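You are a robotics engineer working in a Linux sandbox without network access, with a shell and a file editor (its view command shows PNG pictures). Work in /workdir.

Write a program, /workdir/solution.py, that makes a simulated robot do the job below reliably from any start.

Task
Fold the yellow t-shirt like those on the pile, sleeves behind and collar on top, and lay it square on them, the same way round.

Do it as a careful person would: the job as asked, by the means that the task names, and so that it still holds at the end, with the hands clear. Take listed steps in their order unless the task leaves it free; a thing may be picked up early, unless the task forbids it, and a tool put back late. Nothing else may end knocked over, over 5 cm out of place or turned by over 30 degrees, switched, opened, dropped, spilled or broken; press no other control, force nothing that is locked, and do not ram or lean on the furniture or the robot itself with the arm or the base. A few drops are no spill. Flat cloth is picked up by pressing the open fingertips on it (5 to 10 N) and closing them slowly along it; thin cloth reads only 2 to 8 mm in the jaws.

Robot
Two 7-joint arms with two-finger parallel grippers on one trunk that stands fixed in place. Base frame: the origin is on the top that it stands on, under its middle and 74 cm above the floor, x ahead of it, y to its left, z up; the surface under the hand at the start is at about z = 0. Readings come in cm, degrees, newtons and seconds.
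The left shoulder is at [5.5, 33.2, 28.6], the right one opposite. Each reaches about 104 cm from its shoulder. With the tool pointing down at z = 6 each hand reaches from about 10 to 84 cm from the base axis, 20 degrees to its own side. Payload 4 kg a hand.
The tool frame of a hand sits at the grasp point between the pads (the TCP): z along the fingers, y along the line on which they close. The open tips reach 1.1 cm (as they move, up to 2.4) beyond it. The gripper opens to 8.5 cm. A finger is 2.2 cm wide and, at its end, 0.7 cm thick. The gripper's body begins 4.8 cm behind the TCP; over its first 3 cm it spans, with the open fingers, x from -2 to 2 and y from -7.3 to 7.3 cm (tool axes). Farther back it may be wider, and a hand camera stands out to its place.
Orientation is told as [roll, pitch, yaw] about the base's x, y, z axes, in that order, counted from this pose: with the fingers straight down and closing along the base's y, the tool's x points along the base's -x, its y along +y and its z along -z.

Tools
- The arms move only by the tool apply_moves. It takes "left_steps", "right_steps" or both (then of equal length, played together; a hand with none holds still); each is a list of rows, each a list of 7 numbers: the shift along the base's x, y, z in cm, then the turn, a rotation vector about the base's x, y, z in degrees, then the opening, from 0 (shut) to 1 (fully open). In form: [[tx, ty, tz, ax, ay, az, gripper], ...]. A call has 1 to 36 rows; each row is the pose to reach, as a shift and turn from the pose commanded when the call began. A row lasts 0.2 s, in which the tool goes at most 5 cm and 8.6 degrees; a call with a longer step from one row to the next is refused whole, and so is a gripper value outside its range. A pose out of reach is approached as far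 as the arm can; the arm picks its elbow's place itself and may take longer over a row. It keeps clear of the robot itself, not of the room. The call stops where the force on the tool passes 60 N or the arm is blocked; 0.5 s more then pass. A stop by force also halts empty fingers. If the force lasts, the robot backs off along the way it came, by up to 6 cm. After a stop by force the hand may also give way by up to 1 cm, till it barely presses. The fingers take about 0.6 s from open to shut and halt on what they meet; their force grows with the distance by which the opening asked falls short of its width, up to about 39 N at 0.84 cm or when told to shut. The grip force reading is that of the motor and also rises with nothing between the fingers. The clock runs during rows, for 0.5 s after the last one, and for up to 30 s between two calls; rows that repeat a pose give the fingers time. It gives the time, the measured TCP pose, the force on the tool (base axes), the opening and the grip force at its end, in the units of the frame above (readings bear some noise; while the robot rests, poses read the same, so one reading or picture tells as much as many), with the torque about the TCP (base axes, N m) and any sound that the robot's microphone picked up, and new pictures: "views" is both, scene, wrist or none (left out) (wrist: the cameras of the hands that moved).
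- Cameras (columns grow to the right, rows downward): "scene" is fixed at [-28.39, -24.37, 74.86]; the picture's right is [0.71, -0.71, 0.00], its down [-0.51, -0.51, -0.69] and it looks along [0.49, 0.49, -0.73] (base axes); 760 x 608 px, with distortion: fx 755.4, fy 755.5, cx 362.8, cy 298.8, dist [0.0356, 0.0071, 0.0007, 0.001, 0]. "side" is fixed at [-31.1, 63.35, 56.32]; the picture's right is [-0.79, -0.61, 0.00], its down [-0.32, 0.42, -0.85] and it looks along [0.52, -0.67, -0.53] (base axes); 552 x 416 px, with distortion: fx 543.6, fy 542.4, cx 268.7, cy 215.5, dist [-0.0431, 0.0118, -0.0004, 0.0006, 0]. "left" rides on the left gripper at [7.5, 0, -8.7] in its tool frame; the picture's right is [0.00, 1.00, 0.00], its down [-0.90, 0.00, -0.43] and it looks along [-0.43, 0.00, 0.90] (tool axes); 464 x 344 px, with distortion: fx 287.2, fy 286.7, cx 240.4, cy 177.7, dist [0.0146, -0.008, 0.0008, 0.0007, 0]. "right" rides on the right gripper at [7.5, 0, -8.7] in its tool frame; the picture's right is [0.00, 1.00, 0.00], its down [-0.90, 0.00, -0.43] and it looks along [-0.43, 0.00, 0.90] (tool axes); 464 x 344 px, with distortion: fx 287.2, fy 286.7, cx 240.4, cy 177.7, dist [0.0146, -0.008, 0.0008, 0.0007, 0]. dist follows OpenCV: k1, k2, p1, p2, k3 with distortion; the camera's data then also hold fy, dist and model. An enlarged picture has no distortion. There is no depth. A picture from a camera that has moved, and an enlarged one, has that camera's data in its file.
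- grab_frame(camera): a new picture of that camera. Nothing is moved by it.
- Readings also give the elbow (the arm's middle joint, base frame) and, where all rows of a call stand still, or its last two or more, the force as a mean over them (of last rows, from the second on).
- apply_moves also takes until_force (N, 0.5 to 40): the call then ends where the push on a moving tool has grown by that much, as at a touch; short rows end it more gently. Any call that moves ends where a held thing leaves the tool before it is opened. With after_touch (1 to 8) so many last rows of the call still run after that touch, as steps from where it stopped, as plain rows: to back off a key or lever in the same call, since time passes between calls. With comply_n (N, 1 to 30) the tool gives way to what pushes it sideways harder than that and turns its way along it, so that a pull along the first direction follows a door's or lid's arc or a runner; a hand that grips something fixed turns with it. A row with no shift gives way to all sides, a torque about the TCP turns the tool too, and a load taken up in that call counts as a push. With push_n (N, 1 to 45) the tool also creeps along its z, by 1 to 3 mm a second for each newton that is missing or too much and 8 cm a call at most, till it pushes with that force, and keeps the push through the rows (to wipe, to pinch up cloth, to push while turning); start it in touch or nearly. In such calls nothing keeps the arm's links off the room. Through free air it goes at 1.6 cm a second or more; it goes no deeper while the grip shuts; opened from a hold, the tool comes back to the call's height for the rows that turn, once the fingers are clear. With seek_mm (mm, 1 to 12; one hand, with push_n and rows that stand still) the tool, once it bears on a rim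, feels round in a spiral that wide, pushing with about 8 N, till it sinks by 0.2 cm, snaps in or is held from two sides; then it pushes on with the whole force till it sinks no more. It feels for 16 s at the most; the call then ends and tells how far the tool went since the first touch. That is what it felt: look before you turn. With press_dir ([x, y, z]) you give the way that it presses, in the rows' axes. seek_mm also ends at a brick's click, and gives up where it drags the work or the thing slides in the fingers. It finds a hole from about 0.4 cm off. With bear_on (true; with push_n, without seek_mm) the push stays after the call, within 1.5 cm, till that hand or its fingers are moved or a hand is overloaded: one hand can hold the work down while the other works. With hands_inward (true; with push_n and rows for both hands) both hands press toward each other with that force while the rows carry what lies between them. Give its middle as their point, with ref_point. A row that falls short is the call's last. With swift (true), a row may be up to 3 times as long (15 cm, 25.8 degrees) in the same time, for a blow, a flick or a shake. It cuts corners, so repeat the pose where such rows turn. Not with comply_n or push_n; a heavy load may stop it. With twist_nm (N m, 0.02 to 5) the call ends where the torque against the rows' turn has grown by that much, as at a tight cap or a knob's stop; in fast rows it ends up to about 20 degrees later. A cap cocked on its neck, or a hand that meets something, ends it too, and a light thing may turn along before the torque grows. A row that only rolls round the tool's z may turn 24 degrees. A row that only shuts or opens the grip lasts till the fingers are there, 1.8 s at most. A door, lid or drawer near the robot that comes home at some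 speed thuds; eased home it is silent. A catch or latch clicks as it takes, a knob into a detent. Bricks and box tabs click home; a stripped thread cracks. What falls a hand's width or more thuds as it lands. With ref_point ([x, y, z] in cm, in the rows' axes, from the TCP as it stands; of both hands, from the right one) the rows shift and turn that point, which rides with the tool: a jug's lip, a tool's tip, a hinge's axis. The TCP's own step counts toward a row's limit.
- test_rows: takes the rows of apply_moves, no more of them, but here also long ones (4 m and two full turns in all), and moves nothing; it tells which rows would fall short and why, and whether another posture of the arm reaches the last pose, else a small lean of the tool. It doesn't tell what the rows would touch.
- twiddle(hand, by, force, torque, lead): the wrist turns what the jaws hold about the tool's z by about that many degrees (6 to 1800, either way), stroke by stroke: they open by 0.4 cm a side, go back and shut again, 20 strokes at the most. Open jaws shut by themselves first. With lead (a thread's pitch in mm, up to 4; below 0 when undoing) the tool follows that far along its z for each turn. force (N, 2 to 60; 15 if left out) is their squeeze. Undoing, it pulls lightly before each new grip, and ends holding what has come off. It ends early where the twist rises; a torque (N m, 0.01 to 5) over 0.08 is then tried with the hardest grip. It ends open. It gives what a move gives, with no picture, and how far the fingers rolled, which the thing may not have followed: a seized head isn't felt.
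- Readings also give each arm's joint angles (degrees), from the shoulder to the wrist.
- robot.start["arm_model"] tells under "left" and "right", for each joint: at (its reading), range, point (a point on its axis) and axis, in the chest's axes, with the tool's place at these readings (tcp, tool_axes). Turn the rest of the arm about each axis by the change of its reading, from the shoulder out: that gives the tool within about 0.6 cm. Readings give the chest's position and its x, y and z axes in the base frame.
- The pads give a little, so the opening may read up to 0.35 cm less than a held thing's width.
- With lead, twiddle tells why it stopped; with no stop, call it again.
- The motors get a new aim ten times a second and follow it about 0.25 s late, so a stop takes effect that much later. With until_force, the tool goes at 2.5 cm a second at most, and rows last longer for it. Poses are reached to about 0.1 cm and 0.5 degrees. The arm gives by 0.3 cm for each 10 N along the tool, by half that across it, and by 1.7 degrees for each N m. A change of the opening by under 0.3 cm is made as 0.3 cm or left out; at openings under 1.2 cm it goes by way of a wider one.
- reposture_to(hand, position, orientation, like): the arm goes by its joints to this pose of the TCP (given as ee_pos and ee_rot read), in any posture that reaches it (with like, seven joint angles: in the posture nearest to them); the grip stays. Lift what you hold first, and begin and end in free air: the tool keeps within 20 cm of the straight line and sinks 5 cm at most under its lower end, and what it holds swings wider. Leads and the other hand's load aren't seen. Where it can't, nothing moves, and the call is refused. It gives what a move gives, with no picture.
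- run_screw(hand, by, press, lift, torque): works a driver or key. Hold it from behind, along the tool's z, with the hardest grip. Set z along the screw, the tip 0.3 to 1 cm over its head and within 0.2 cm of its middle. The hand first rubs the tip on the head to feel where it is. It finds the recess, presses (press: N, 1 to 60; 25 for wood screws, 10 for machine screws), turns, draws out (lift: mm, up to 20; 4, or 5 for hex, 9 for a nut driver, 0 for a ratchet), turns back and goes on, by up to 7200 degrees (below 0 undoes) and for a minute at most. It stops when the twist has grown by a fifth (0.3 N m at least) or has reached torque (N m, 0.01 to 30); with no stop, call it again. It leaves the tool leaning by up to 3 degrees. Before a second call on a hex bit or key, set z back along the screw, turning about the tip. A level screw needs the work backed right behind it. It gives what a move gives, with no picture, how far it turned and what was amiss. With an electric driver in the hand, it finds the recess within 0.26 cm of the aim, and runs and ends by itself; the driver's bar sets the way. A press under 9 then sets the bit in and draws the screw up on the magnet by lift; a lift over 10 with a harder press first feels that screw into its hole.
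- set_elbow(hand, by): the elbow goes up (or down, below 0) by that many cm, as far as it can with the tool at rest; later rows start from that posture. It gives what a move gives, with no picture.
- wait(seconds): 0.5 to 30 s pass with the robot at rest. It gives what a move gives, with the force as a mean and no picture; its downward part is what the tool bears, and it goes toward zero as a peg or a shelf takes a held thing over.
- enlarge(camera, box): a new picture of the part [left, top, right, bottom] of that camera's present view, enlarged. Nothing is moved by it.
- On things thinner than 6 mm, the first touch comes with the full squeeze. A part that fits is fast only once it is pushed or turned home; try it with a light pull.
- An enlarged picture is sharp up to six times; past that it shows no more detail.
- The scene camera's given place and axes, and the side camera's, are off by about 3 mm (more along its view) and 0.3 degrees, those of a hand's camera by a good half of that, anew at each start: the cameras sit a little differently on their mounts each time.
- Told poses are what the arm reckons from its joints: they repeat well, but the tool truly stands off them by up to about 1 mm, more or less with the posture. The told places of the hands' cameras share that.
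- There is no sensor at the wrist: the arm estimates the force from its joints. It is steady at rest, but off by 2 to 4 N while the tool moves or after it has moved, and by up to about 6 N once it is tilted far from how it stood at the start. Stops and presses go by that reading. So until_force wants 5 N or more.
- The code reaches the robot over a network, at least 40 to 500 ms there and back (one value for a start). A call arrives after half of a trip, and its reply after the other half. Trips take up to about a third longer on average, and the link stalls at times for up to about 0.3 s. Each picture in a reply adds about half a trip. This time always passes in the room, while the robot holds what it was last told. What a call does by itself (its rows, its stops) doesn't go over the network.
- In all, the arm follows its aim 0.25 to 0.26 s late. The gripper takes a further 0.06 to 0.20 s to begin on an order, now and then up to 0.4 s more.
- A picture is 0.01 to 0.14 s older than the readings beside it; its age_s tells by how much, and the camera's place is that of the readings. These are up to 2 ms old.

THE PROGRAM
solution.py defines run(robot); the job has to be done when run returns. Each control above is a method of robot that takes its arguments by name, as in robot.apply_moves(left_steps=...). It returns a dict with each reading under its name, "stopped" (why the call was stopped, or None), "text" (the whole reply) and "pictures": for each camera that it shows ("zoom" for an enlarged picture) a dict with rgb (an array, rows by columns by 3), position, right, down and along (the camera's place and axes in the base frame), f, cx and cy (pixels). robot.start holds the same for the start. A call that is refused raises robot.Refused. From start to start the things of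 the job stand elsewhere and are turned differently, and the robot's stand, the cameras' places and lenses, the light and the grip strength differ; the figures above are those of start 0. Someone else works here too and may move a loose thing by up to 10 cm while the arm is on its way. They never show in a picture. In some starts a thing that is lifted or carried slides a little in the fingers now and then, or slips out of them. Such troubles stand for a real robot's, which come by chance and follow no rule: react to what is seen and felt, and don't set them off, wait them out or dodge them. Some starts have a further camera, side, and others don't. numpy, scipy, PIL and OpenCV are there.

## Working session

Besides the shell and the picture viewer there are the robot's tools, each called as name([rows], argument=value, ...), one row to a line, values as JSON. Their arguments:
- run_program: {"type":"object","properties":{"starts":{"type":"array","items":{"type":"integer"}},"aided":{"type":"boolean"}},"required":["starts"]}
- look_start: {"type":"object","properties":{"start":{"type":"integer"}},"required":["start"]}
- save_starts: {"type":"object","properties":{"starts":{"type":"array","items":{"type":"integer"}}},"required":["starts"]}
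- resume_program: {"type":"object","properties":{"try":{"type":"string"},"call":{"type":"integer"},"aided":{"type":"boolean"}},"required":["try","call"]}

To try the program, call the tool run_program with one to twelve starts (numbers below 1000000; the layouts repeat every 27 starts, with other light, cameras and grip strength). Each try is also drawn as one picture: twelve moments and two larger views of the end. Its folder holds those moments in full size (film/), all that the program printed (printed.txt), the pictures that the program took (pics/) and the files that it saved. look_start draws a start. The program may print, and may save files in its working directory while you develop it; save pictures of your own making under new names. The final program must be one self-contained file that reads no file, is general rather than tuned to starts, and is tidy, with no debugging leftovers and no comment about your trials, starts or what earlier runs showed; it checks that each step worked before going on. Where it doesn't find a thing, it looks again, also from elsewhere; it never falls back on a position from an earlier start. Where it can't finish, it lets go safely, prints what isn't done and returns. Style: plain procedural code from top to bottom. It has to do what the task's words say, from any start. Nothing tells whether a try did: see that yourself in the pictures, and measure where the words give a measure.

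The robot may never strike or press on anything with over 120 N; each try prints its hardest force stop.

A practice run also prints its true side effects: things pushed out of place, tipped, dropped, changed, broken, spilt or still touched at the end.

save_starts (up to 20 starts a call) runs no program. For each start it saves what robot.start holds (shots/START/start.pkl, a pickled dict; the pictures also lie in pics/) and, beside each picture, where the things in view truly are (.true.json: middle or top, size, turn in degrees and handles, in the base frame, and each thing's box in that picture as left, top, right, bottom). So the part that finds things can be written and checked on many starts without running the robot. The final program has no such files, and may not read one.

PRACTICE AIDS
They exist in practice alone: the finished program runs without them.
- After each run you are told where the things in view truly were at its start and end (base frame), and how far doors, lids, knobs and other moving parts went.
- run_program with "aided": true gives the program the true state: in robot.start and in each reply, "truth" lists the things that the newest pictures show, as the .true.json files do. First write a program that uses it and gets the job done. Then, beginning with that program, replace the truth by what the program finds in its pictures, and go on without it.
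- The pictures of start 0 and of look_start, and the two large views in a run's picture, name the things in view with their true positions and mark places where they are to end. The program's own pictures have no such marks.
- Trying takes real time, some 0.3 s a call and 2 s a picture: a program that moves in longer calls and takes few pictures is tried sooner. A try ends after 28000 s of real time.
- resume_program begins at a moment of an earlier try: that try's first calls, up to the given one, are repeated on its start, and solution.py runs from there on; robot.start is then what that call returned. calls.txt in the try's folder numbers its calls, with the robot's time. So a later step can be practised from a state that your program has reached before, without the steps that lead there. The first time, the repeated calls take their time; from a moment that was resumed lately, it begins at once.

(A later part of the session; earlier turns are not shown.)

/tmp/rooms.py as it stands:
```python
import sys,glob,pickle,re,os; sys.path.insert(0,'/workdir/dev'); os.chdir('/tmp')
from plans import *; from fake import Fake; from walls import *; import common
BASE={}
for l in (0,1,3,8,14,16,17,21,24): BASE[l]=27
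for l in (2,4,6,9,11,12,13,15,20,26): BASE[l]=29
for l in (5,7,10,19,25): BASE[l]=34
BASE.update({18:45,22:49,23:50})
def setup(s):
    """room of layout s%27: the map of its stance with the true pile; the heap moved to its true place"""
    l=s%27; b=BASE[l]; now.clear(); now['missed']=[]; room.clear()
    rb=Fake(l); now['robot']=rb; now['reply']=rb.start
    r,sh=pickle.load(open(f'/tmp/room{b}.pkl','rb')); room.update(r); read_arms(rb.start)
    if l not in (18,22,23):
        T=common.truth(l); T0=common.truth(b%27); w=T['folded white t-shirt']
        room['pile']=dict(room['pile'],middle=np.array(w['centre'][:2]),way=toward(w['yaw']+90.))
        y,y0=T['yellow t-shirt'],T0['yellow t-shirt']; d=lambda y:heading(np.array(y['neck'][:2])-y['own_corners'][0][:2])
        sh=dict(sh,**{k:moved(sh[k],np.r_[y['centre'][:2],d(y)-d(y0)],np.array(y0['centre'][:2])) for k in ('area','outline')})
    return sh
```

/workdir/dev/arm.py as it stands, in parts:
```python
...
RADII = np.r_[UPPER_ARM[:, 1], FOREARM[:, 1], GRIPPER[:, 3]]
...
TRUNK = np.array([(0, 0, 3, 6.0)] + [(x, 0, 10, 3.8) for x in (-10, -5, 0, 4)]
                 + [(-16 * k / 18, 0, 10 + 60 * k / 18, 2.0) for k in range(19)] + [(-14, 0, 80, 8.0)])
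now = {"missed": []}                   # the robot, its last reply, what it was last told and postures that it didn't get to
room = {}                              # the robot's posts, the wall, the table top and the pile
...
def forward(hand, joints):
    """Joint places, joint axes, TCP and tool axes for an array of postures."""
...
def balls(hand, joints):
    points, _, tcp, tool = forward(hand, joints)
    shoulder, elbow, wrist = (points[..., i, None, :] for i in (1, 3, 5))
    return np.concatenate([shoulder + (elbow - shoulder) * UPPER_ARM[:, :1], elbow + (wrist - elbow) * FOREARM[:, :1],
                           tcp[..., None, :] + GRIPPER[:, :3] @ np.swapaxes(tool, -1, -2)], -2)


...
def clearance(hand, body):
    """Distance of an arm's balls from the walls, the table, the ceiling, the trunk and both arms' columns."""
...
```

View /workdir/dev/v.png

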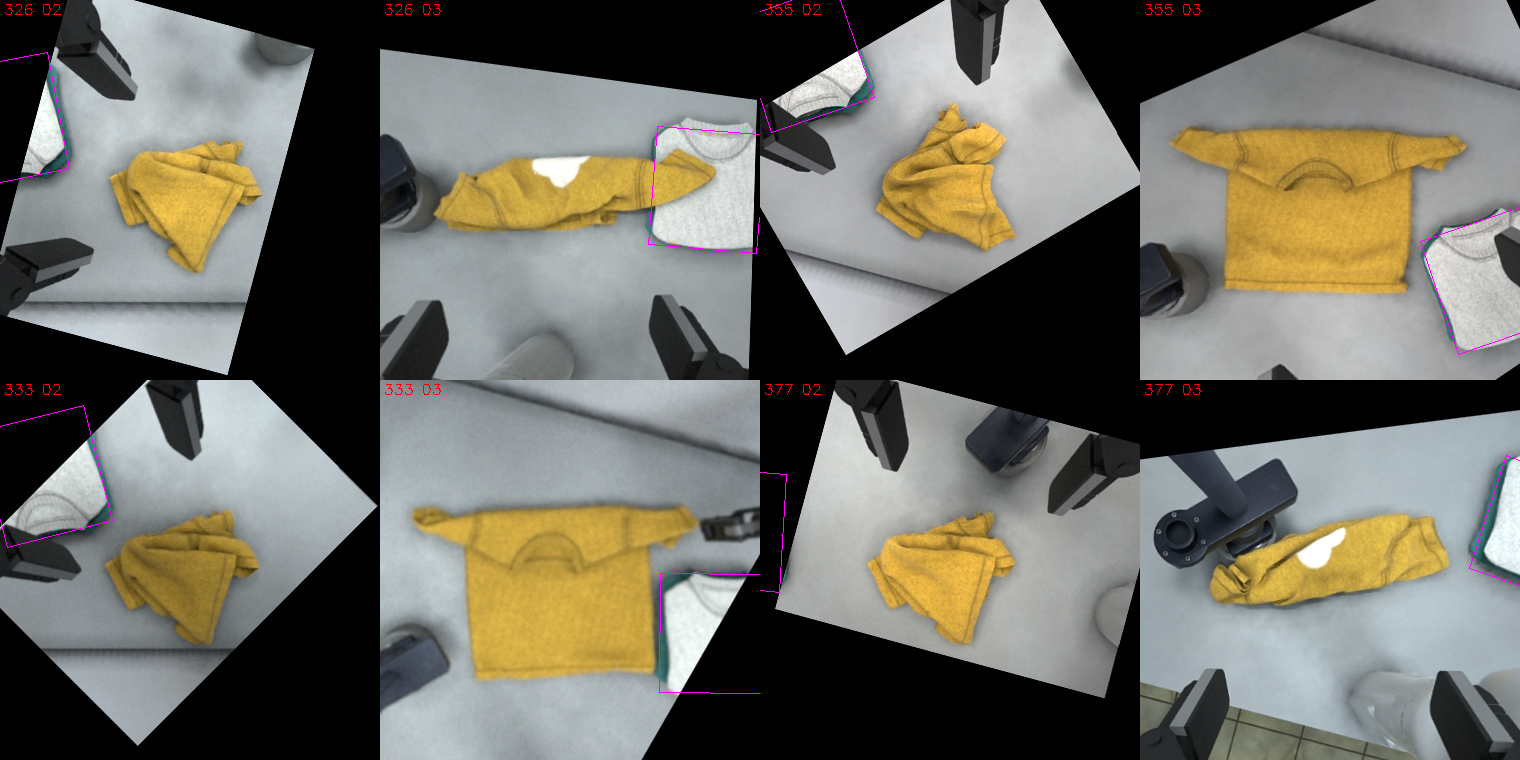

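```bash
cd /workdir; for s in 325 338; do echo "## $s"; grep '] pile' runs/019_start$s/log.txt | cut -c1-150;  grep -v '] hop' runs/019_start$s/log.txt | grep -A24 -m1 '=== transfer' | cut -c1-200; done; grep -h SHORT runs/019_*/log.txt | cut -c1-170 | sed 's/.*approached as far as the arm can//' | sort | uniq -c | sort -rn | head -5; grep -c SHORT runs/019_*/log.txt | tr '\n' ' '; grep -h -A2 'STOP' runs/019_*/log.txt | cut -c1-200
```

```text
## 325
[183s t=112.4] pile [22.4 -3.4] 27.2 [18.5 17. ] 3.97 ([22.4, -3.3, 3.0], 27.0) 
[3253s t=615.0] pile [22.  -3.3] 25.9 [18.8 17.1] 3.97 ([22.4, -3.3, 3.0], 27.0) 
[3253s t=615.0] === transfer fold [19.  18.7] 
[3253s t=615.0] plan 30.5 {'right': ([13.1, 5.2, 0.3], [0.15, 0.08, -0.98], 0), 'left': ([24.7, 12.3, 0.3], [-0.15, -0.08, -0.98], 0)} 
[3286s t=638.7] moved? 0.0 0.0 254.08000000000004 
[3308s t=641.3] move True 
     right [12.73, 5.24, 3.66] [0.6, 10.2, -151.0] F [0.1, -1.1, 25.1] open 4.35 [94, 35, 10, 123, 11, 18, -68]
     left [24.96, 12.56, 2.82] [-0.1, -9.8, -151.0] F [-2.2, 0.5, 7.8] open 4.35 [46, 33, 12, 135, -43, 23, -23]
     own [[13.1, 22.7, 1.8], [8.8, 21.2, 0.5], [17.1, 18.6, 1.8], [17.2, 18.0, 1.4]] neck [8.7, 22.4, 0.2] open 0.28 top 4.2
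[3384s t=643.6] move True 
     right [12.92, 5.1, 3.19] [-0.1, 10.5, -151.1] F [2.4, -1.3, 13.7] open 0.49 [94, 35, 10, 124, 12, 15, -68]
     left [25.05, 12.62, 3.05] [-0.1, -9.9, -150.6] F [-1.4, 1.9, 11.4] open 0.67 [46, 32, 13, 135, -43, 24, -24]
     own [[14.1, 21.9, 1.7], [8.8, 20.1, 0.6], [17.6, 18.1, 1.8], [17.8, 17.5, 1.4]] neck [9.3, 22.0, 0.2] open 0.26 top 4.1
[3501s t=648.4] move True 
     right [23.65, 2.59, 30.57] [5.0, 26.8, -97.6] F [0.1, 0.7, -0.1] open 0.43 [105, -7, 42, 119, 2, 40, 17]
     left [26.83, 17.23, 30.46] [-15.3, 3.3, -99.6] F [-2.5, -1.2, 0.1] open 0.64 [66, 6, 37, 104, -6, 87, -108]
     own [[24.0, 16.5, 13.4], [21.9, 4.5, 13.0], [25.3, 11.3, 14.5], [25.1, 13.7, 17.6]] neck [26.1, 9.6, 9.6] open 0.11 top 30.2
[3610s t=653.1] move True 
     right [21.18, -12.39, 7.92] [-25.4, 27.7, -70.4] F [3.3, 0.9, 2.8] open 0.41 [162, -50, 126, 127, 13, 42, 73]
     left [14.61, 1.06, 7.85] [-18.4, 2.1, -64.3] F [0.7, 0.1, 4.1] open 0.61 [66, 29, 10, 126, -40, 38, -138]
     own [[24.6, 3.1, 5.0], [28.2, -8.2, 3.7], [27.3, -0.6, 4.2], [22.7, -0.5, 5.5]] neck [32.4, 0.4, 4.2] open 0.29 top 8.0
[3662s t=656.0] move True 
     right [18.47, -13.7, 14.48] [-25.0, 27.3, -70.3] F [1.7, -2.3, -2.4] open 8.53 [153, -40, 114, 130, 6, 49, 73]
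     left [11.9, -0.24, 14.37] [-18.7, 1.9, -64.6] F [-0.7, 0.2, 0.2] open 8.53 [73, 20, 13, 122, -32, 47, -152]
     own [[24.5, 3.1, 5.0], [28.4, -8.1, 3.7], [27.4, -0.5, 4.2], [22.7, -0.5, 5.4]] neck [32.3, 0.5, 4.2] open 0.32 top 7.4
[3662s t=656.0] carried True 13 13 
[3675s t=667.5] look left 0.8 
## 338
[160s t=96.2] pile [24.1 -3.5] 57.3 [18.8 17.2] 4.01 ([24.1, -3.2, 3.0], 57.0) 
[3131s t=563.9] pile [24.1 -3.5] 56.8 [18.8 17.2] 4.01 ([24.1, -3.2, 3.0], 57.0) 
[3131s t=563.9] === transfer fold [19.  17.6] 
[3131s t=563.9] plan 23.4 {'right': ([-5.4, 21.2, 0.3], [-0.23, 0.25, -0.94], 0), 'left': ([-14.1, 30.5, 0.3], [0.17, -0.05, -0.98], 30)} 
[3171s t=594.0] moved? 0.0 0.0 248.68000000000004 
[3183s t=595.6] move True 
     right [-4.83, 20.61, 3.05] [0.3, 20.1, -47.9] F [3.9, 2.8, 4.0] open 4.29 [86, 45, -14, 104, -9, 16, 46]
     left [-14.46, 30.61, 2.95] [-0.6, -10.0, -17.9] F [-0.8, -0.9, 11.7] open 4.37 [165, 33, -18, 142, 39, 21, -22]
     own [[-21.2, 18.6, 3.8], [-19.2, 12.9, 0.7], [-19.2, 22.4, 1.4], [-16.4, 18.1, 1.0]] neck [-21.7, 13.2, 0.7] open 0.27 top 4.8
[3319s t=601.2] move True 
     right [-4.98, 20.68, 3.27] [0.2, 20.3, -47.7] F [0.0, 1.7, 6.5] open 0.66 [86, 45, -14, 104, -9, 16, 46]
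     left [-14.48, 30.58, 3.16] [-0.6, -9.6, -18.2] F [-0.7, -2.0, 15.7] open 0.66 [164, 32, -19, 142, 39, 21, -22]
     own [[-20.8, 19.6, 3.5], [-18.4, 14.0, 0.7], [-18.5, 23.5, 1.4], [-15.7, 19.2, 1.0]] neck [-21.0, 14.2, 0.8] open 0.25 top 4.8
[3434s t=606.7] move True 
     right [18.15, 6.54, 30.66] [-17.4, 26.7, -42.7] F [1.7, 2.7, -3.0] open 0.59 [33, 27, -30, 84, -16, 84, 83]
     left [5.95, 14.67, 30.66] [9.6, -14.0, -10.2] F [0.9, 0.4, 0.8] open 0.62 [101, -8, -8, 117, 11, 84, 78]
     own [[4.6, 13.0, 13.0], [14.5, 7.0, 14.0], [7.6, 10.9, 17.7], [11.7, 11.6, 16.6]] neck [12.0, 10.9, 10.0] open 0.11 top 30.7
[3522s t=610.8] move True 
     right [27.47, -12.27, 7.93] [-1.3, 29.1, -33.2] F [3.1, 4.2, 3.7] open 0.59 [4, 37, -24, 120, -14, 43, 134]
     left [14.95, -5.45, 7.95] [21.2, -8.2, -5.0] F [1.4, 1.7, 2.1] open 0.59 [91, 42, 9, 96, 6, 62, 96]
     own [[21.4, 3.7, 4.2], [32.7, -2.3, 5.2], [22.6, 0.2, 5.7], [26.2, 0.7, 5.5]] neck [29.7, 5.7, 4.1] open 0.28 top 7.9
[3554s t=613.7] move True 
     right [25.88, -14.82, 14.38] [-1.6, 29.4, -33.5] F [2.8, 2.6, -1.4] open 8.5 [-2, 26, -26, 121, -15, 54, 135]
     left [13.39, -7.8, 14.45] [21.2, -8.0, -4.9] F [-0.6, 0.3, -0.5] open 8.5 [93, 39, 10, 88, 5, 74, 96]
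     own [[21.4, 3.7, 4.2], [32.9, -2.4, 5.1], [22.7, 0.2, 5.7], [26.3, 0.6, 5.3]] neck [30.0, 5.3, 4.2] open 0.3 top 7.6
[3554s t=613.7] carried True 16 16 
[3560s t=617.0] look right 0.5 
      2 : row 17 (row 17: the arm would meet the robot's body; short by 1.9 cm and 1.0 degrees)"]
      2 : row 1 (row 1: the arm would meet the robot's body; short by 3.5 cm and 2.0 degrees)"]
      2 : row 1 (row 1: the arm would meet the robot's body; short by 3.2 cm and 2.0 degrees)"]
      2 : row 1 (row 1: the arm would meet the robot's body; short by 3.2 cm and 0.0 degrees)"]
      2 : row 1 (row 1: the arm would meet the robot's body; short by 3.0 cm and 2.0 degrees)"]
runs/019_start325/log.txt:0 runs/019_start326/log.txt:12 runs/019_start329/log.txt:1 runs/019_start333/log.txt:0 runs/019_start338/log.txt:0 runs/019_start342/log.txt:0 runs/019_start354/log.txt:0 runs/019_start355/log.txt:0 runs/019_start361/log.txt:0 runs/019_start368/log.txt:0 runs/019_start374/log.txt:0 runs/019_start377/log.txt:6 [181s t=110.4] move False STOP stopped in row 4 (right hand): the force on the tool changed by as much as was asked; the commanded pose now lies on the
     right [22.47, -3.46, 5.67] [0.1, 0.2, -61.9] F [0.5, 0.0, 0.9] open 6.84 [60, 30, -1, 126, 1, 24, 57]
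[183s t=112.4] move True 
--
[278s t=160.0] move False STOP stopped in row 7 (left hand): the force on the tool changed by as much as was asked; the commanded pose now lies on the 
     left [-18.1, 10.53, 3.18] [-0.2, 0.0, -60.1] F [-0.8, -0.6, 5.3] open 6.87 [121, 35, -21, 128, 33, 22, 70]
     own [[-22.9, 3.0, 0.2], [-13.9, 4.0, 1.9], [-7.8, 8.6, 1.3], [-27.8, 15.4, 0.1]] neck [-8.2, 15.7, 1.9] open 0.23 top 5.4
--
[1727s t=351.9] move False STOP stopped in row 7 (left hand): the arm was blocked (arm near the other arm); the commanded pose is now the measured one
     left [-16.45, 47.13, 9.81] [3.8, 21.1, -101.9] F [-1.4, -2.1, -0.6] open 8.53 [152, 30, -48, 136, 1, 26, 86]
     right [-4.36, 29.62, 9.63] [-10.3, -38.2, 111.1] F [-0.5, -2.5, 1.8] open 8.53 [99, 41, -3, 108, -37, -10, -134]
--
[3073s t=590.8] move False STOP stopped in row 7 (right hand): the force on the tool changed by as much as was asked; the commanded pose now lies on the
     right [-14.73, 34.88, 2.66] [0.2, 10.1, -60.0] F [1.2, -0.4, 2.9] open 6.84 [97, 66, -23, 53, 23, 55, 3]
     own [[-8.0, 39.5, 2.0], [-10.6, 42.9, 0.7], [-10.5, 34.3, 0.9], [-11.1, 33.9, 0.8]] neck [-9.6, 43.4, 0.3] open 0.27 top 3.8
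--
[251s t=173.2] move False STOP stopped in row 4 (right hand): the force on the tool changed by as much as was asked; the commanded pose now lies on the
     right [41.68, -21.78, 5.78] [0.4, 0.1, -34.0] F [0.1, -2.8, -2.7] open 6.8 [16, 32, -1, 120, 1, 28, 128]
[254s t=175.9] move True 
--
[338s t=216.3] move False STOP stopped in row 7 (left hand): the force on the tool changed by as much as was asked; the commanded pose now lies on the 
     left [12.02, -13.27, 3.42] [-0.1, 0.0, 90.3] F [-2.1, -1.0, 3.2] open 6.83 [82, 42, -1, 102, 1, 36, 6]
     own [[6.7, -19.8, 0.2], [15.7, -20.3, 1.2], [22.2, -16.8, 0.9], [3.7, -6.8, 0.1]] neck [23.2, -9.5, 1.7] open 0.24 top 5.5
--
[1016s t=294.8] move False STOP stopped in row 7 (left hand): the force on the tool changed by as much as was asked; the commanded pose now lies on the 
     left [22.02, -11.38, 2.76] [-0.1, 0.2, 90.1] F [-0.7, -2.0, 4.0] open 6.83 [70, 43, -1, 101, 1, 35, 19]
     own [[27.2, -18.7, 0.2], [4.0, -6.4, 0.1], [4.1, -5.4, 1.0], [40.8, -21.2, 4.8]] neck [20.2, -12.8, 1.2] open 0.31 top 5.9
--
[2294s t=387.3] move False STOP stopped in row 7 (left hand): the force on the tool changed by as much as was asked; the commanded pose now lies on the 
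     left [6.33, -10.25, 2.68] [-0.9, 0.1, 90.1] F [-1.2, -0.3, 4.1] open 6.94 [90, 40, -1, 109, 3, 30, -3]
     own [[24.0, -14.8, 0.2], [0.8, -5.7, 0.2], [-14.2, -8.0, 0.4], [26.2, -16.5, 1.6]] neck [4.8, -11.6, 0.2] open 0.34 top 6.4
--
[3338s t=459.1] move False STOP stopped in row 7 (left hand): the force on the tool changed by as much as was asked; the commanded pose now lies on the 
     left [15.76, -9.41, 2.5] [-0.3, 0.0, 90.0] F [-2.1, -1.1, 4.3] open 6.87 [77, 41, -1, 109, 2, 31, 12]
     own [[27.5, -18.2, 0.2], [3.2, -4.3, 0.6], [-7.3, -6.4, 0.3], [31.3, -17.6, 1.3]] neck [11.0, -11.7, 0.3] open 0.31 top 6.1
--
[3695s t=502.3] move False STOP stopped in row 2 (left hand): the arm was blocked (hand on the robot's body); the commanded pose is now the measured one
     left [0.07, -2.04, 26.54] [29.2, 14.3, 48.9] F [0.1, -5.2, -2.6] open 3.4 [96, 20, 27, 101, -34, 84, 77]
     right [38.83, -19.52, 21.04] [6.7, -1.6, 45.0] F [-1.4, -0.3, 0.1] open 3.43 [20, 14, 5, 110, -9, 58, -145]
--
[136s t=83.3] move False STOP stopped in row 4 (left hand): the force on the tool changed by as much as was asked; the commanded pose now lies on the 
     left [29.73, -20.64, 5.6] [-0.1, 0.1, 116.6] F [-0.7, 1.6, 1.0] open 6.83 [66, 52, -1, 74, 1, 55, -3]
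[142s t=85.3] move True 
--
[239s t=138.2] move False STOP stopped in row 7 (right hand): the force on the tool changed by as much as was asked; the commanded pose now lies on the
     right [13.52, 16.27, 3.15] [-0.1, 0.2, -89.7] F [0.3, -0.7, 2.4] open 6.89 [80, 45, -2, 95, 2, 39, 7]
     own [[4.6, 14.2, 0.2], [11.2, 8.4, 2.1], [19.3, 7.6, 2.2], [10.0, 26.4, 0.1]] neck [23.9, 12.8, 1.9] open 0.24 top 5.6
--
[1280s t=279.3] move False STOP stopped in row 3 (right hand): the arm was blocked (arm near the robot's body); the commanded pose is now the measured o
     left [2.18, 9.71, 3.43] [-11.3, 7.0, -105.0] F [-0.2, 0.4, 0.4] open 3.4 [98, 32, 13, 137, -36, 27, -127]
     right [11.49, 27.42, 3.33] [20.0, -35.8, 99.2] F [-2.1, 1.8, -2.2] open 3.4 [45, 60, -37, 97, -24, 14, -113]
--
[3499s t=428.9] move False STOP stopped in row 7 (right hand): the force on the tool changed by as much as was asked; the commanded pose now lies on the
     right [11.04, 18.51, 2.44] [0.2, -0.4, 120.1] F [-0.2, -0.3, 3.2] open 6.83 [85, 47, 1, 92, -2, 41, -143]
     own [[3.7, 23.2, 0.2], [2.0, 18.0, 1.4], [15.2, 13.6, 1.7], [9.3, 21.1, 1.6]] neck [2.8, 17.8, 0.1] open 0.29 top 3.9
--
[201s t=90.6] move False STOP stopped in row 4 (right hand): the force on the tool changed by as much as was asked; the commanded pose now lies on the
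     right [43.7, -21.18, 5.61] [0.0, -0.3, -30.3] F [0.6, 0.2, -0.5] open 6.84 [16, 34, -1, 116, 2, 30, 131]
[207s t=92.4] move True 
--
[306s t=145.4] move False STOP stopped in row 7 (left hand): the force on the tool changed by as much as was asked; the commanded pose now lies on the 
     left [8.36, -15.24, 3.26] [0.1, 0.0, 120.3] F [0.5, -0.5, 3.4] open 6.88 [86, 44, -2, 99, 2, 38, -29]
     own [[3.9, -22.6, 0.2], [12.9, -21.5, 1.9], [18.8, -16.8, 1.3], [-1.4, -10.4, 0.1]] neck [18.3, -9.6, 1.9] open 0.24 top 5.5
--
[2876s t=710.7] move False STOP stopped in row 7 (left hand): the force on the tool changed by as much as was asked; the commanded pose now lies on the 
     left [31.83, 6.65, 2.74] [0.4, 0.1, 90.0] F [0.2, -1.9, 2.8] open 6.88 [44, 36, -2, 121, 1, 23, 44]
     own [[42.5, 10.2, 1.5], [33.1, 13.3, 0.6], [33.4, 8.2, 2.6], [27.4, 9.8, 0.5]] neck [35.2, 15.5, 0.2] open 0.28 top 4.2
--
[158s t=94.4] move False STOP stopped in row 4 (right hand): the force on the tool changed by as much as was asked; the commanded pose now lies on the
     right [24.08, -3.54, 5.71] [0.0, -0.1, -33.2] F [0.4, 1.9, -1.1] open 6.83 [57, 30, -2, 124, 3, 26, 86]
[160s t=96.2] move True 
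--
[257s t=141.2] move False STOP stopped in row 7 (left hand): the force on the tool changed by as much as was asked; the commanded pose now lies on the 
     left [-11.94, 12.18, 3.21] [0.3, 0.0, -60.3] F [0.1, -0.2, 5.2] open 6.86 [117, 32, -18, 137, 37, 15, 72]
     own [[-17.7, 5.6, 0.2], [-8.7, 5.1, 2.0], [-2.0, 8.9, 1.4], [-20.7, 18.6, 0.1]] neck [-1.3, 16.0, 1.8] open 0.24 top 5.3
--
[2608s t=490.2] move False STOP stopped in row 7 (right hand): the force on the tool changed by as much as was asked; the commanded pose now lies on the
     right [-15.21, 30.51, 2.78] [0.4, 10.1, -59.9] F [1.3, 0.3, 1.9] open 6.83 [97, 60, -23, 66, 24, 48, -2]
     own [[-10.3, 33.2, 3.2], [-11.6, 39.0, 1.2], [-10.5, 29.8, 0.9], [-13.9, 33.5, 0.6]] neck [-9.8, 39.1, 0.4] open 0.27 top 4.6
--
[108s t=50.5] move False STOP stopped in row 4 (left hand): the force on the tool changed by as much as was asked; the commanded pose now lies on the 
     left [-18.71, 25.13, 5.84] [-0.1, -10.0, 58.7] F [-0.2, -0.8, 0.5] open 6.83 [149, 28, -8, 132, -4, 28, -32]
[115s t=52.2] move True 
--
[236s t=94.4] move False STOP stopped in row 7 (left hand): the force on the tool changed by as much as was asked; the commanded pose now lies on the 
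     left [-6.5, -15.21, 3.25] [0.1, -0.1, 59.8] F [-1.5, 1.7, 3.1] open 6.83 [91, 48, -22, 95, 24, 43, -4]
     own [[2.3, -14.6, 0.2], [-3.7, -7.8, 2.0], [-11.0, -5.3, 1.4], [-5.2, -25.7, 0.1]] neck [-16.6, -9.7, 1.8] open 0.23 top 5.4
--
[1929s t=401.1] move False STOP stopped in row 7 (right hand): the force on the tool changed by as much as was asked; the commanded pose now lies on the
     right [-13.67, -32.85, 2.9] [0.0, -20.3, -30.3] F [-1.0, 1.0, 3.8] open 6.83 [160, 36, -12, 135, -1, 28, -21]
     own [[-12.5, -42.9, 2.0], [-5.8, -40.0, 0.2], [-13.1, -34.2, 2.2], [-12.6, -34.9, 0.6]] neck [-7.8, -37.7, 0.2] open 0.28 top 3.8
--
[86s t=53.0] move False STOP stopped in row 4 (right hand): the force on the tool changed by as much as was asked; the commanded pose now lies on the
     right [22.4, -3.61, 5.71] [0.1, -0.2, -65.8] F [3.1, 1.8, 0.0] open 6.84 [61, 29, 0, 126, 0, 25, 54]
[91s t=54.9] move True 
--
[221s t=109.6] move False STOP stopped in row 7 (left hand): the force on the tool changed by as much as was asked; the commanded pose now lies on the 
     left [-15.18, 13.47, 3.0] [0.0, -10.1, 29.6] F [0.9, -1.4, 1.4] open 6.89 [137, 35, -2, 126, 7, 29, 5]
     own [[-20.4, 6.7, 0.2], [-11.8, 6.6, 0.2], [-4.9, 10.3, 1.3], [-23.7, 19.6, 0.1]] neck [-4.3, 17.9, 1.7] open 0.24 top 5.2
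--
[143s t=76.4] move False STOP stopped in row 4 (right hand): the force on the tool changed by as much as was asked; the commanded pose now lies on the
     right [42.88, -24.23, 5.7] [0.1, -0.1, -11.4] F [-0.9, 0.9, 2.5] open 6.85 [12, 32, -1, 118, 1, 29, 155]
[148s t=78.6] move True 
--
[250s t=122.7] move False STOP stopped in row 7 (left hand): the force on the tool changed by as much as was asked; the commanded pose now lies on the 
     left [10.3, -13.12, 2.84] [0.1, -0.1, -120.0] F [-0.5, 0.0, 4.8] open 6.85 [98, 44, 21, 104, -24, 37, -123]
     own [[5.3, -20.0, 0.2], [14.2, -20.1, 0.2], [20.4, -16.6, 0.6], [1.7, -7.2, 0.1]] neck [21.3, -8.6, 1.6] open 0.23 top 5.0
--
[2305s t=387.4] move False STOP stopped in row 7 (right hand): the force on the tool changed by as much as was asked; the commanded pose now lies on the
     right [32.65, 7.82, 2.71] [-0.2, 0.0, -89.9] F [1.6, -1.9, 4.9] open 6.85 [55, 45, -2, 98, 2, 38, 32]
     own [[37.1, 13.0, 0.7], [32.8, 17.5, 1.2], [31.8, 9.7, 1.8], [31.4, 10.4, 0.9]] neck [37.2, 15.3, 0.2] open 0.26 top 4.6
--
[162s t=92.7] move False STOP stopped in row 4 (left hand): the force on the tool changed by as much as was asked; the commanded pose now lies on the 
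     left [28.48, -18.38, 5.74] [0.0, -0.1, 78.3] F [0.1, 1.3, 1.7] open 6.8 [66, 49, -1, 80, 1, 51, 35]
[166s t=94.7] move True 
--
[249s t=135.2] move False STOP stopped in row 7 (right hand): the force on the tool changed by as much as was asked; the commanded pose now lies on the
     right [11.75, 15.47, 3.33] [-0.1, 0.0, -120.0] F [0.5, -1.4, 2.4] open 6.88 [82, 44, -1, 98, 1, 38, -24]
     own [[3.2, 14.2, 0.2], [9.8, 8.0, 1.7], [17.1, 6.2, 1.2], [9.5, 26.0, 0.1]] neck [22.4, 11.2, 1.8] open 0.24 top 5.4
--
[973s t=240.7] move False STOP stopped in row 7 (right hand): the arm was blocked (arm near the robot's body); the commanded pose is now the measured o
     left [6.08, 12.48, 8.8] [-11.1, 5.2, -114.0] F [1.2, 1.2, 1.3] open 8.51 [77, 20, -3, 138, -10, 33, -138]
     right [15.75, 30.56, 8.96] [-31.5, -2.2, -113.2] F [1.7, -1.4, -1.1] open 8.51 [51, 64, -39, 60, 3, 62, -6]
--
[2102s t=386.5] move False STOP stopped in row 7 (right hand): the force on the tool changed by as much as was asked; the commanded pose now lies on the
     right [18.06, 18.71, 2.37] [-0.1, -0.2, -89.7] F [-0.8, -0.8, 2.3] open 6.88 [76, 49, -1, 88, 1, 43, 12]
     own [[9.6, 23.4, 0.7], [9.8, 17.9, 0.7], [16.7, 14.3, 2.3], [15.7, 16.9, 0.6]] neck [9.4, 21.2, 0.2] open 0.27 top 4.0
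--
[152s t=95.2] move False STOP stopped in row 4 (right hand): the force on the tool changed by as much as was asked; the commanded pose now lies on the
     right [24.8, -3.37, 5.57] [0.0, -0.3, -41.7] F [-0.1, -0.2, 0.7] open 6.79 [57, 31, -1, 124, 2, 26, 79]
[155s t=97.0] move True 
--
[248s t=143.5] move False STOP stopped in row 7 (left hand): the force on the tool changed by as much as was asked; the commanded pose now lies on the 
     left [-13.16, 10.56, 3.24] [-0.1, -0.2, -60.0] F [-1.6, 0.0, 4.3] open 6.88 [117, 33, -18, 134, 35, 17, 75]
     own [[-18.3, 3.4, 0.2], [-9.2, 3.8, 1.9], [-2.9, 8.0, 1.4], [-22.4, 16.1, 0.1]] neck [-2.8, 15.1, 1.8] open 0.24 top 5.3
--
[3586s t=652.7] move False STOP stopped in row 7 (right hand): the force on the tool changed by as much as was asked; the commanded pose now lies on the
     right [-11.42, 36.72, 2.45] [0.0, 10.1, -60.0] F [-1.0, -0.9, 3.5] open 6.79 [95, 67, -23, 49, 21, 57, 7]
     own [[-3.0, 42.9, 0.2], [-9.0, 46.1, 0.9], [-11.2, 42.5, 0.9], [-4.0, 31.4, 1.0]] neck [-5.8, 43.6, 0.2] open 0.27 top 4.4
--
[3748s t=701.9] move False STOP stopped in row 7 (right hand): the force on the tool changed by as much as was asked; the commanded pose now lies on the
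     right [-7.93, 24.82, 2.69] [0.0, -0.2, 59.9] F [-1.6, -0.8, 4.8] open 6.88 [92, 58, -23, 72, 24, 55, 121]
     own [[-18.3, 23.1, 0.2], [-13.9, 17.5, 0.8], [-10.6, 19.7, 1.0], [-12.2, 32.9, 1.2]] neck [-16.1, 21.1, 0.2] open 0.27 top 4.4
--
[3813s t=732.4] move False STOP stopped in row 7 (right hand): the force on the tool changed by as much as was asked; the commanded pose now lies on the
     right [15.72, 16.79, 2.53] [-0.1, -0.4, -90.0] F [-1.3, -2.0, 5.1] open 6.88 [78, 47, -1, 93, 1, 41, 10]
     own [[6.2, 12.5, 0.2], [11.8, 8.3, 0.9], [14.6, 11.1, 1.0], [9.3, 23.7, 1.3]] neck [8.8, 11.2, 0.2] open 0.28 top 4.5
--
[3868s t=756.0] move False STOP stopped in row 7 (right hand): the force on the tool changed by as much as was asked; the commanded pose now lies on the
     right [19.54, 21.01, 2.73] [0.1, -0.1, -89.9] F [-0.2, -2.1, 4.4] open 6.84 [75, 51, -2, 82, 2, 47, 13]
     own [[15.5, 11.4, 0.2], [22.7, 12.7, 0.9], [22.6, 16.6, 0.8], [10.0, 21.4, 1.5]] neck [18.3, 12.4, 0.2] open 0.27 top 4.6
--
[205s t=97.1] move False STOP stopped in row 4 (left hand): the force on the tool changed by as much as was asked; the commanded pose now lies on the 
     left [-21.33, 13.67, 5.67] [0.0, -0.1, -68.3] F [0.0, 1.6, -2.0] open 6.84 [141, 30, -4, 126, 5, 24, 98]
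[210s t=98.9] move True 
--
[350s t=182.0] move False STOP stopped in row 7 (left hand): the force on the tool changed by as much as was asked; the commanded pose now lies on the 
     left [-9.65, -12.57, 3.05] [0.5, -10.3, 149.5] F [2.2, -0.5, 5.1] open 6.87 [86, 49, -27, 96, 15, 42, -86]
     own [[-1.6, -11.3, 0.2], [-8.3, -5.3, 0.2], [-15.3, -3.3, 1.6], [-8.2, -23.0, 0.1]] neck [-21.0, -8.2, 1.6] open 0.23 top 6.1
--
[1236s t=297.3] move False STOP stopped in row 2 (left hand): the arm was blocked (hand on the robot's body); the commanded pose is now the measured one
     left [-0.15, -28.14, 3.18] [19.1, -36.9, -110.0] F [-3.2, 1.0, -0.6] open 3.39 [98, 49, -7, 111, -44, -27, -130]
     right [-19.67, -46.23, 3.44] [-12.3, 17.0, 74.1] F [1.1, -1.9, 1.3] open 3.36 [163, 39, -31, 134, -6, 16, 73]
--
[3056s t=552.0] move False STOP stopped in row 7 (right hand): the force on the tool changed by as much as was asked; the commanded pose now lies on the
     right [-13.5, -34.59, 2.79] [0.1, -20.1, -30.1] F [0.8, -1.4, 3.4] open 6.75 [159, 37, -18, 136, 6, 27, -31]
     own [[-9.5, -43.2, 2.0], [-4.4, -40.3, 0.4], [-11.1, -35.3, 1.8], [-13.2, -31.8, 0.5]] neck [-6.9, -40.9, 0.2] open 0.26 top 4.7
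--
[125s t=65.5] move False STOP stopped in row 4 (left hand): the force on the tool changed by as much as was asked; the commanded pose now lies on the 
     left [40.98, -21.47, 5.64] [-0.2, 0.4, 130.6] F [-0.3, -1.6, 1.2] open 6.83 [58, 59, 1, 56, -1, 64, -8]
[130s t=67.3] move True 
--
[242s t=122.5] move False STOP stopped in row 7 (left hand): the force on the tool changed by as much as was asked; the commanded pose now lies on the 
     left [8.93, -15.06, 3.32] [-0.3, 0.1, 120.0] F [0.0, 0.2, 3.5] open 6.83 [86, 44, 0, 99, 1, 38, -27]
     own [[4.4, -22.3, 0.2], [13.5, -21.7, 2.1], [19.6, -17.2, 1.3], [-0.3, -9.8, 0.1]] neck [19.4, -10.0, 1.9] open 0.24 top 5.4
--
[1394s t=203.5] move False STOP stopped in row 7 (left hand): the force on the tool changed by as much as was asked; the commanded pose now lies on the 
     left [11.65, -10.58, 2.66] [0.1, 0.2, 90.1] F [0.5, -0.2, 3.5] open 6.83 [81, 41, -2, 108, 2, 31, 6]
     own [[25.9, -18.2, 0.3], [5.1, -7.5, 0.1], [-6.6, -4.2, 3.4], [24.6, -19.1, 0.1]] neck [5.6, -9.2, 0.7] open 0.29 top 5.8
--
[1906s t=237.0] move False STOP stopped in row 2 (left hand): the arm was blocked (hand on the robot's body); the commanded pose is now the measured one
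     left [-0.0, -2.29, 26.36] [31.6, -4.4, 58.9] F [2.6, -1.7, 1.0] open 3.4 [76, 25, -8, 91, -19, 87, 41]
     right [38.8, -18.99, 20.56] [0.7, 0.1, 60.5] F [-0.6, -0.9, -0.2] open 3.37 [26, 14, 4, 111, -2, 56, -140]
--
[2334s t=262.3] move False STOP stopped in row 7 (left hand): the force on the tool changed by as much as was asked; the commanded pose now lies on the 
     left [11.34, -11.61, 2.48] [-0.2, 0.0, 150.0] F [0.4, 1.2, 5.4] open 6.83 [83, 42, 0, 106, 0, 33, -53]
     own [[25.7, -13.1, 0.3], [10.4, -6.0, 0.1], [-10.7, -12.7, 0.5], [17.4, -16.7, 0.4]] neck [-1.6, -5.4, 0.2] open 0.34 top 6.0
--
[3046s t=324.4] move False STOP stopped in row 14 (left hand): the force on the tool passed its limit at 60 N (the readings are from after the stop); th
     left [8.44, 3.48, 28.62] [15.6, -4.8, 74.7] F [0.7, -0.9, 1.7] open 0.0 [58, 10, -18, 103, -8, 80, 31]
     right [33.15, -17.2, 28.35] [-0.3, -0.3, 135.7] F [-0.5, -0.2, -0.7] open 0.31 [35, 2, 5, 109, -1, 69, -73]
--
[3265s t=363.9] move False STOP stopped in row 7 (left hand): the force on the tool changed by as much as was asked; the commanded pose now lies on the 
     left [25.72, -10.33, 2.88] [-0.5, 0.5, 90.4] F [0.2, -0.2, 5.5] open 6.83 [65, 43, -1, 101, 1, 35, 23]
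     own [[32.2, 0.8, 2.0], [35.2, -14.4, 1.7], [8.4, -11.1, 1.0], [33.1, -21.0, 4.7]] neck [25.8, -8.5, 0.2] open 0.33 top 5.3
--
[3620s t=404.8] move False STOP stopped in row 18 (right hand): the arm was blocked; the commanded pose is now the measured one
     right [4.86, -4.94, 34.4] [-10.0, -1.9, 144.3] F [17.5, -11.8, 2.9] open 0.24 [50, -13, -36, 109, -4, 72, -121]
     left [32.42, -24.08, 34.55] [-9.4, -6.8, 34.4] F [-14.1, 10.6, -3.0] open 0.27 [61, 43, -25, 40, 26, 93, 70]
```

```bash
cd /tmp; cat > p1.py <<'E'
from rooms import *
setup(0); room['walls']=(np.array([[1.,0]]),np.array([200.]))
np.set_printoptions(precision=1,suppress=True,linewidth=200)
for h,j in (('left',[61,11,-1,54,-5,106,-153]),('left',[56,11,-5,54,-4,106,-153]),('left',[14,5,-8,80,-28,97,-140]),('left',[14,4,-5,82,-24,95,-144]),('right',[89,55,-7,39,-17,98,116]),('left',[72,22,-13,94,-18,83,-40]),('right',[47,-5,-32,121,-29,60,21])):
    j=np.array(j,float); b=balls(h,j); p,_,tcp,tool=forward(h,j)
    D=np.linalg.norm(b[:,None]-TRUNK[:,:3],axis=-1)-RADII[:,None]-TRUNK[:,3]; i,k=np.unravel_index(D.argmin(),D.shape)
    print(h,j,'clear %.1f'%clearance(h,b),'trunk %.1f'%D.min(),i,b[i],TRUNK[k],'elbow',p[3],'wrist',p[5],'tcp',tcp,'z',tool[:,2])
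print(now['left']['model']['range'])
E
python p1.py
```

```text
left [  61.   11.   -1.   54.   -5.  106. -153.] clear 3.0 trunk 21.5 5 [14.  19.1 73.6] [-14.   0.  80.   8.] elbow [10.4 26.2 69.9] wrist [23.2  0.8 83.2] tcp [23.1 -4.7 52.7] z [-0.  -0.2 -1. ]
left [  56.   11.   -5.   54.   -4.  106. -153.] clear 3.0 trunk 22.3 5 [14.7 19.6 73.6] [-14.   0.  80.   8.] elbow [10.9 26.7 69.9] wrist [24.4  1.6 83.2] tcp [24.5 -3.9 52.7] z [ 0.  -0.2 -1. ]
left [  14.    5.   -8.   80.  -28.   97. -140.] clear 12.9 trunk 26.2 0 [ 6.1 33.5 28.6] [-4.4  0.  26.7  2. ] elbow [ 9.6 32.6 70.5] wrist [38.4 20.3 73.3] tcp [31.6  7.2 46.1] z [-0.2 -0.4 -0.9]
left [  14.    4.   -5.   82.  -24.   95. -144.] clear 13.4 trunk 26.1 4 [ 8.9 32.8 70.6] [-14.   0.  80.   8.] elbow [ 8.9 32.8 70.6] wrist [38.4 22.  72.8] tcp [33.6 10.2 44.6] z [-0.2 -0.4 -0.9]
right [ 89.  55.  -7.  39. -17.  98. 116.] clear 5.9 trunk 9.0 4 [ 7.1  1.4 52.8] [-9.8  0.  46.7  2. ] elbow [ 7.1  1.4 52.8] wrist [ 4.6 32.7 50.8] tcp [-6.9 25.8 22.9] z [-0.4 -0.2 -0.9]
left [ 72.  22. -13.  94. -18.  83. -40.] clear 0.9 trunk 0.9 16 [ 0.2 -2.5 28. ] [-4.4  0.  26.7  2. ] elbow [11.4 18.3 67.6] wrist [ 12.5 -10.1  54.2] tcp [-0.2 -2.2 27.1] z [-0.4  0.3 -0.9]
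right [ 47.  -5. -32. 121. -29.  60.  21.] clear 0.6 trunk 0.6 16 [-1.4 -3.6 28.8] [-4.4  0.  26.7  2. ] elbow [  3.7 -36.4  70.5] wrist [ 9.1 -8.8 56.3] tcp [-1.7 -3.4 27.8] z [-0.4  0.2 -0.9]
[[-175.  175.]
 [-126.  126.]
 [-175.  175.]
 [   2.  145.]
 [-175.  175.]
 [-117.  117.]
 [-175.  175.]]
```

```bash
cd /workdir; ls runs | sed 's/_start/ /' | awk '{a[$1]=a[$1]" "$2} END{for(k in a) print k":"a[k]}' | sort; ls runs/008*| head -20 | tr '\n' ' '; echo; cat dev/t6.py dev/t8.py | cut -c1-210
```

```text
003: 22
004: 5
005: 32 5 59
006: 113 140 167 194 32 5 59 86
007: 113 140 167 194 221 248 275 302 32 5 59 86
008: 113 140 167 194 221 248 275 302 32 5 59 86
009: 0
010: 113 140 167 194 221 248 275 302 32 5 59 86
011: 113 140 167 194 221 248 275 302 32 5 59 86
012: 113 140 167 194 221 248 275 302 32 5 59 86
013: 27 28 29 30 31 34 39 45 47 49 50 52
014: 103 104 54 56 60 61 66 72 82 85 90 91
015: 82
016: 66
017: 104
018: 32 34 5 59 7 86
019: 325 326 329 333 338 342 354 355 361 368 374 377
runs/008_start113: calls.txt film film.png log.txt pics printed.txt solution.py  runs/008_start140: calls.txt film film.png log.txt pics printed.txt solution.py  runs/008_start167: calls.txt 
import sys,time,os,pickle; sys.path.insert(0,'/workdir/dev'); os.chdir('/tmp')
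from arm import *; import common
class Fake:
    def __init__(s,i): s.start=common.load(i)
ST={'A':(0,45,44,37,(24.2,-2.7,-53)),'B':(2,45,44,65,(41.9,-21.6,-34)),'C':(5,0,59,39.5,(29.8,-20.4,-63)),'D':(18,180,50,39,(-21,28,90))}
def arc(p,q,hgt,z0=0.1,z1=1,n=4):
    t=np.linspace(0,np.pi,n+1); return at_height(np.array(p)+(np.array(q)-p)*((1-np.cos(t))/2)[:,None],z0+(z1-z0)*t/np.pi+hgt*np.sin(t))
def actions(c,al):
    a=toward(al); b=toward(al+90); P=lambda s,t: c+(s-19.25)*a+t*b
    L=lambda pts: np.array([(*P(s,t),z) for s,t,z in pts])
    A={}
    A['lay']=[dict(path=L([(14,m*12,0.1),(8,m*16,20),(3,m*22,32),(15,m*22,15),(28,m*22,1.5)]),closing=al,fussy=0) for m in(1,-1)]
    A['hem']=[dict(path=L([(2,m*13,0.1),(10,m*13,19),(30,m*13,27),(10,m*13,19),(0,m*13,1)]),closing=al,fussy=1) for m in(1,-1)]
    for m in (1,-1): A['side%d'%m]=[dict(path=arc(P(1.5,m*14),P(1.5,m*4.5),4),closing=al+90),dict(path=arc(P(26,m*20.5),P(26,-m*2),10),closing=al+90)]
    A['half']=[dict(path=arc(P(1.5,m*6.5),P(36,m*6.5),15),closing=al) for m in(1,-1)]
    return A
def fits(c,al,st):
    i,wh,D,e,pile=st; a=toward(al); b=toward(al+90); n=toward(wh); u=toward(wh-90)
    s,t=np.meshgrid(np.linspace(-1,38,9),np.linspace(-15,15,7)); pts=np.r_[np.c_[s.ravel(),t.ravel()],[(28,22),(28,-22),(22,18),(22,-18)]]
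    Q=c+(pts[:,:1]-19.25)*a+pts[:,1:]*b; U=Q@u-e; V=Q@n-D
    ok=(V<-3)&(U<-1)&(((V>-70)&(U>-89))|((V>-52)&(U>-160)))
    for x,y,r in((0,0,7.5),(6,33,7),(6,-33,7)): ok&=np.hypot(Q[:,0]-x,Q[:,1]-y)>r
    d=Q-pile[:2]; ok&=(np.abs(d@toward(pile[2]))>11)|(np.abs(d@toward(pile[2]+90))>12)
    return ok.all()
for k in sys.argv[1]:
    st=ST[k]; rb=Fake(st[0]); now['robot']=rb; now['reply']=rb.start; read_arms(rb.start); room['wall']=(toward(st[1]),st[2])
    C=[(np.array([x,y],float),al) for x in range(-60,61,3) for y in range(-60,61,3) for al in range(0,360,15) if max(np.hypot(x-6,y-33),np.hypot(x-6,y+33))<76 and fits(np.array([x,y]),al,st)]
    print(k,len(C),flush=True); res=[]
    rng=np.random.default_rng(0); t0=time.time()
    for j in rng.permutation(len(C)):
        c,al=C[j]; A=actions(c,al); r={}
        for name in('half','lay','hem','side1','side-1'):
            r[name]=round(float(plan_grips(A[name])[0]),1)
            if sum(v>900 for v in r.values())>=2: break
        res.append((sum(r.values())+1000*(5-len(r)),c,al,r))
        if time.time()-t0>240: break
    res.sort(key=lambda r:r[0]); print(len(res),'tested',sum(r[0]<900 for r in res),'feasible')
    for r in res[:12]: print(round(r[0],1),*r[1:])
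import sys,time,os,pickle; sys.path.insert(0,'/workdir/dev'); os.chdir('/tmp')
from arm import *; import common
class Fake:
    def __init__(s,i): s.start=common.load(i)
ST={'A':(0,45,44,37,(24.2,-2.7,-53)),'B':(2,45,44,65,(41.9,-21.6,-34)),'C':(5,0,59,39.5,(29.8,-20.4,-63)),'D':(18,180,50,39,(-21,28,90))}
def arc(p,q,hgt,z0=0.1,z1=1,n=3):
    t=np.linspace(0,np.pi,n+1); return at_height(np.array(p)+(np.array(q)-p)*((1-np.cos(t))/2)[:,None],z0+(z1-z0)*t/np.pi+hgt*np.sin(t))
def actions(c,al):
    a=toward(al); b=toward(al+90); P=lambda s,t: c+(s-19.25)*a+t*b
    L=lambda pts: np.array([(*P(s,t),z) for s,t,z in pts])
    A={}
    A['lay']=[dict(path=L([(14,m*12,0.1),(11,m*16,20),(10,m*22,32),(20,m*22,13),(34,m*22,1.5)]),closing=al,fussy=0) for m in(1,-1)]
    A['hem']=[dict(path=L([(11,m*12,0.1),(20,m*12,19),(37,m*12,24),(15,m*12,14),(1.5,m*12,1)]),closing=al,fussy=8) for m in(1,-1)]
    for m in (1,-1): A['side%d'%m]=[dict(path=arc(P(1.8,m*14),P(1.8,m*4.5),4),closing=al+90),dict(path=arc(P(26,m*21),P(26,-m*2),10),closing=al+90)]
    A['half']=[dict(path=arc(P(1.0,m*6.5),P(34,m*6.5),14),closing=al) for m in(1,-1)]
    return A
def fits(c,al,st):
    i,wh,D,e,pile=st; a=toward(al); b=toward(al+90); n=toward(wh); u=toward(wh-90)
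    s,t=np.meshgrid(np.linspace(0,36,13),np.linspace(-14.6,14.6,11)); pts=np.r_[np.c_[s.ravel(),t.ravel()],[(28,22),(28,-22),(22,18),(22,-18),(38,5),(38,-5)]]
    Q=c+(pts[:,:1]-19.25)*a+pts[:,1:]*b; U=Q@u-e; V=Q@n-D
    ok=(V<-1)&(U<0)&(((V>-71)&(U>-90))|((V>-53)&(U>-160)))
    for x,y,r in((0,0,6),(6,33,5),(6,-33,5)): ok&=np.hypot(Q[:,0]-x,Q[:,1]-y)>r
    d=Q-pile[:2]; off=(np.abs(d@toward(pile[2]))>10)|(np.abs(d@toward(pile[2]+90))>11); ok&=off|(np.abs(pts[:,1])>10)
    return ok.all(),int((~off).sum())
if __name__=='__main__':
  for k in sys.argv[1]:
    st=ST[k]; rb=Fake(st[0]); now['robot']=rb; now['reply']=rb.start; read_arms(rb.start); room['wall']=(toward(st[1]),st[2])
    C=[(np.array([x,y],float),al) for x in range(-60,61,3) for y in range(-60,61,3) for al in range(0,360,15) if max(np.hypot(x-6,y-33),np.hypot(x-6,y+33))<80 and fits(np.array([x,y]),al,st)[0]]
    print(k,len(C),flush=True); res=[]
    rng=np.random.default_rng(0); t0=time.time()
    for j in rng.permutation(len(C)):
        c,al=C[j]; A=actions(c,al); r={}
        for name in A: r[name]=round(float(plan_grips(A[name])[0]),1)
        res.append((c,al,fits(c,al,st)[1],r))
        if time.time()-t0>float(sys.argv[2]): break
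    pickle.dump(res,open(f'/tmp/map{k}.pkl','wb')); print(len(res),'tested')
```

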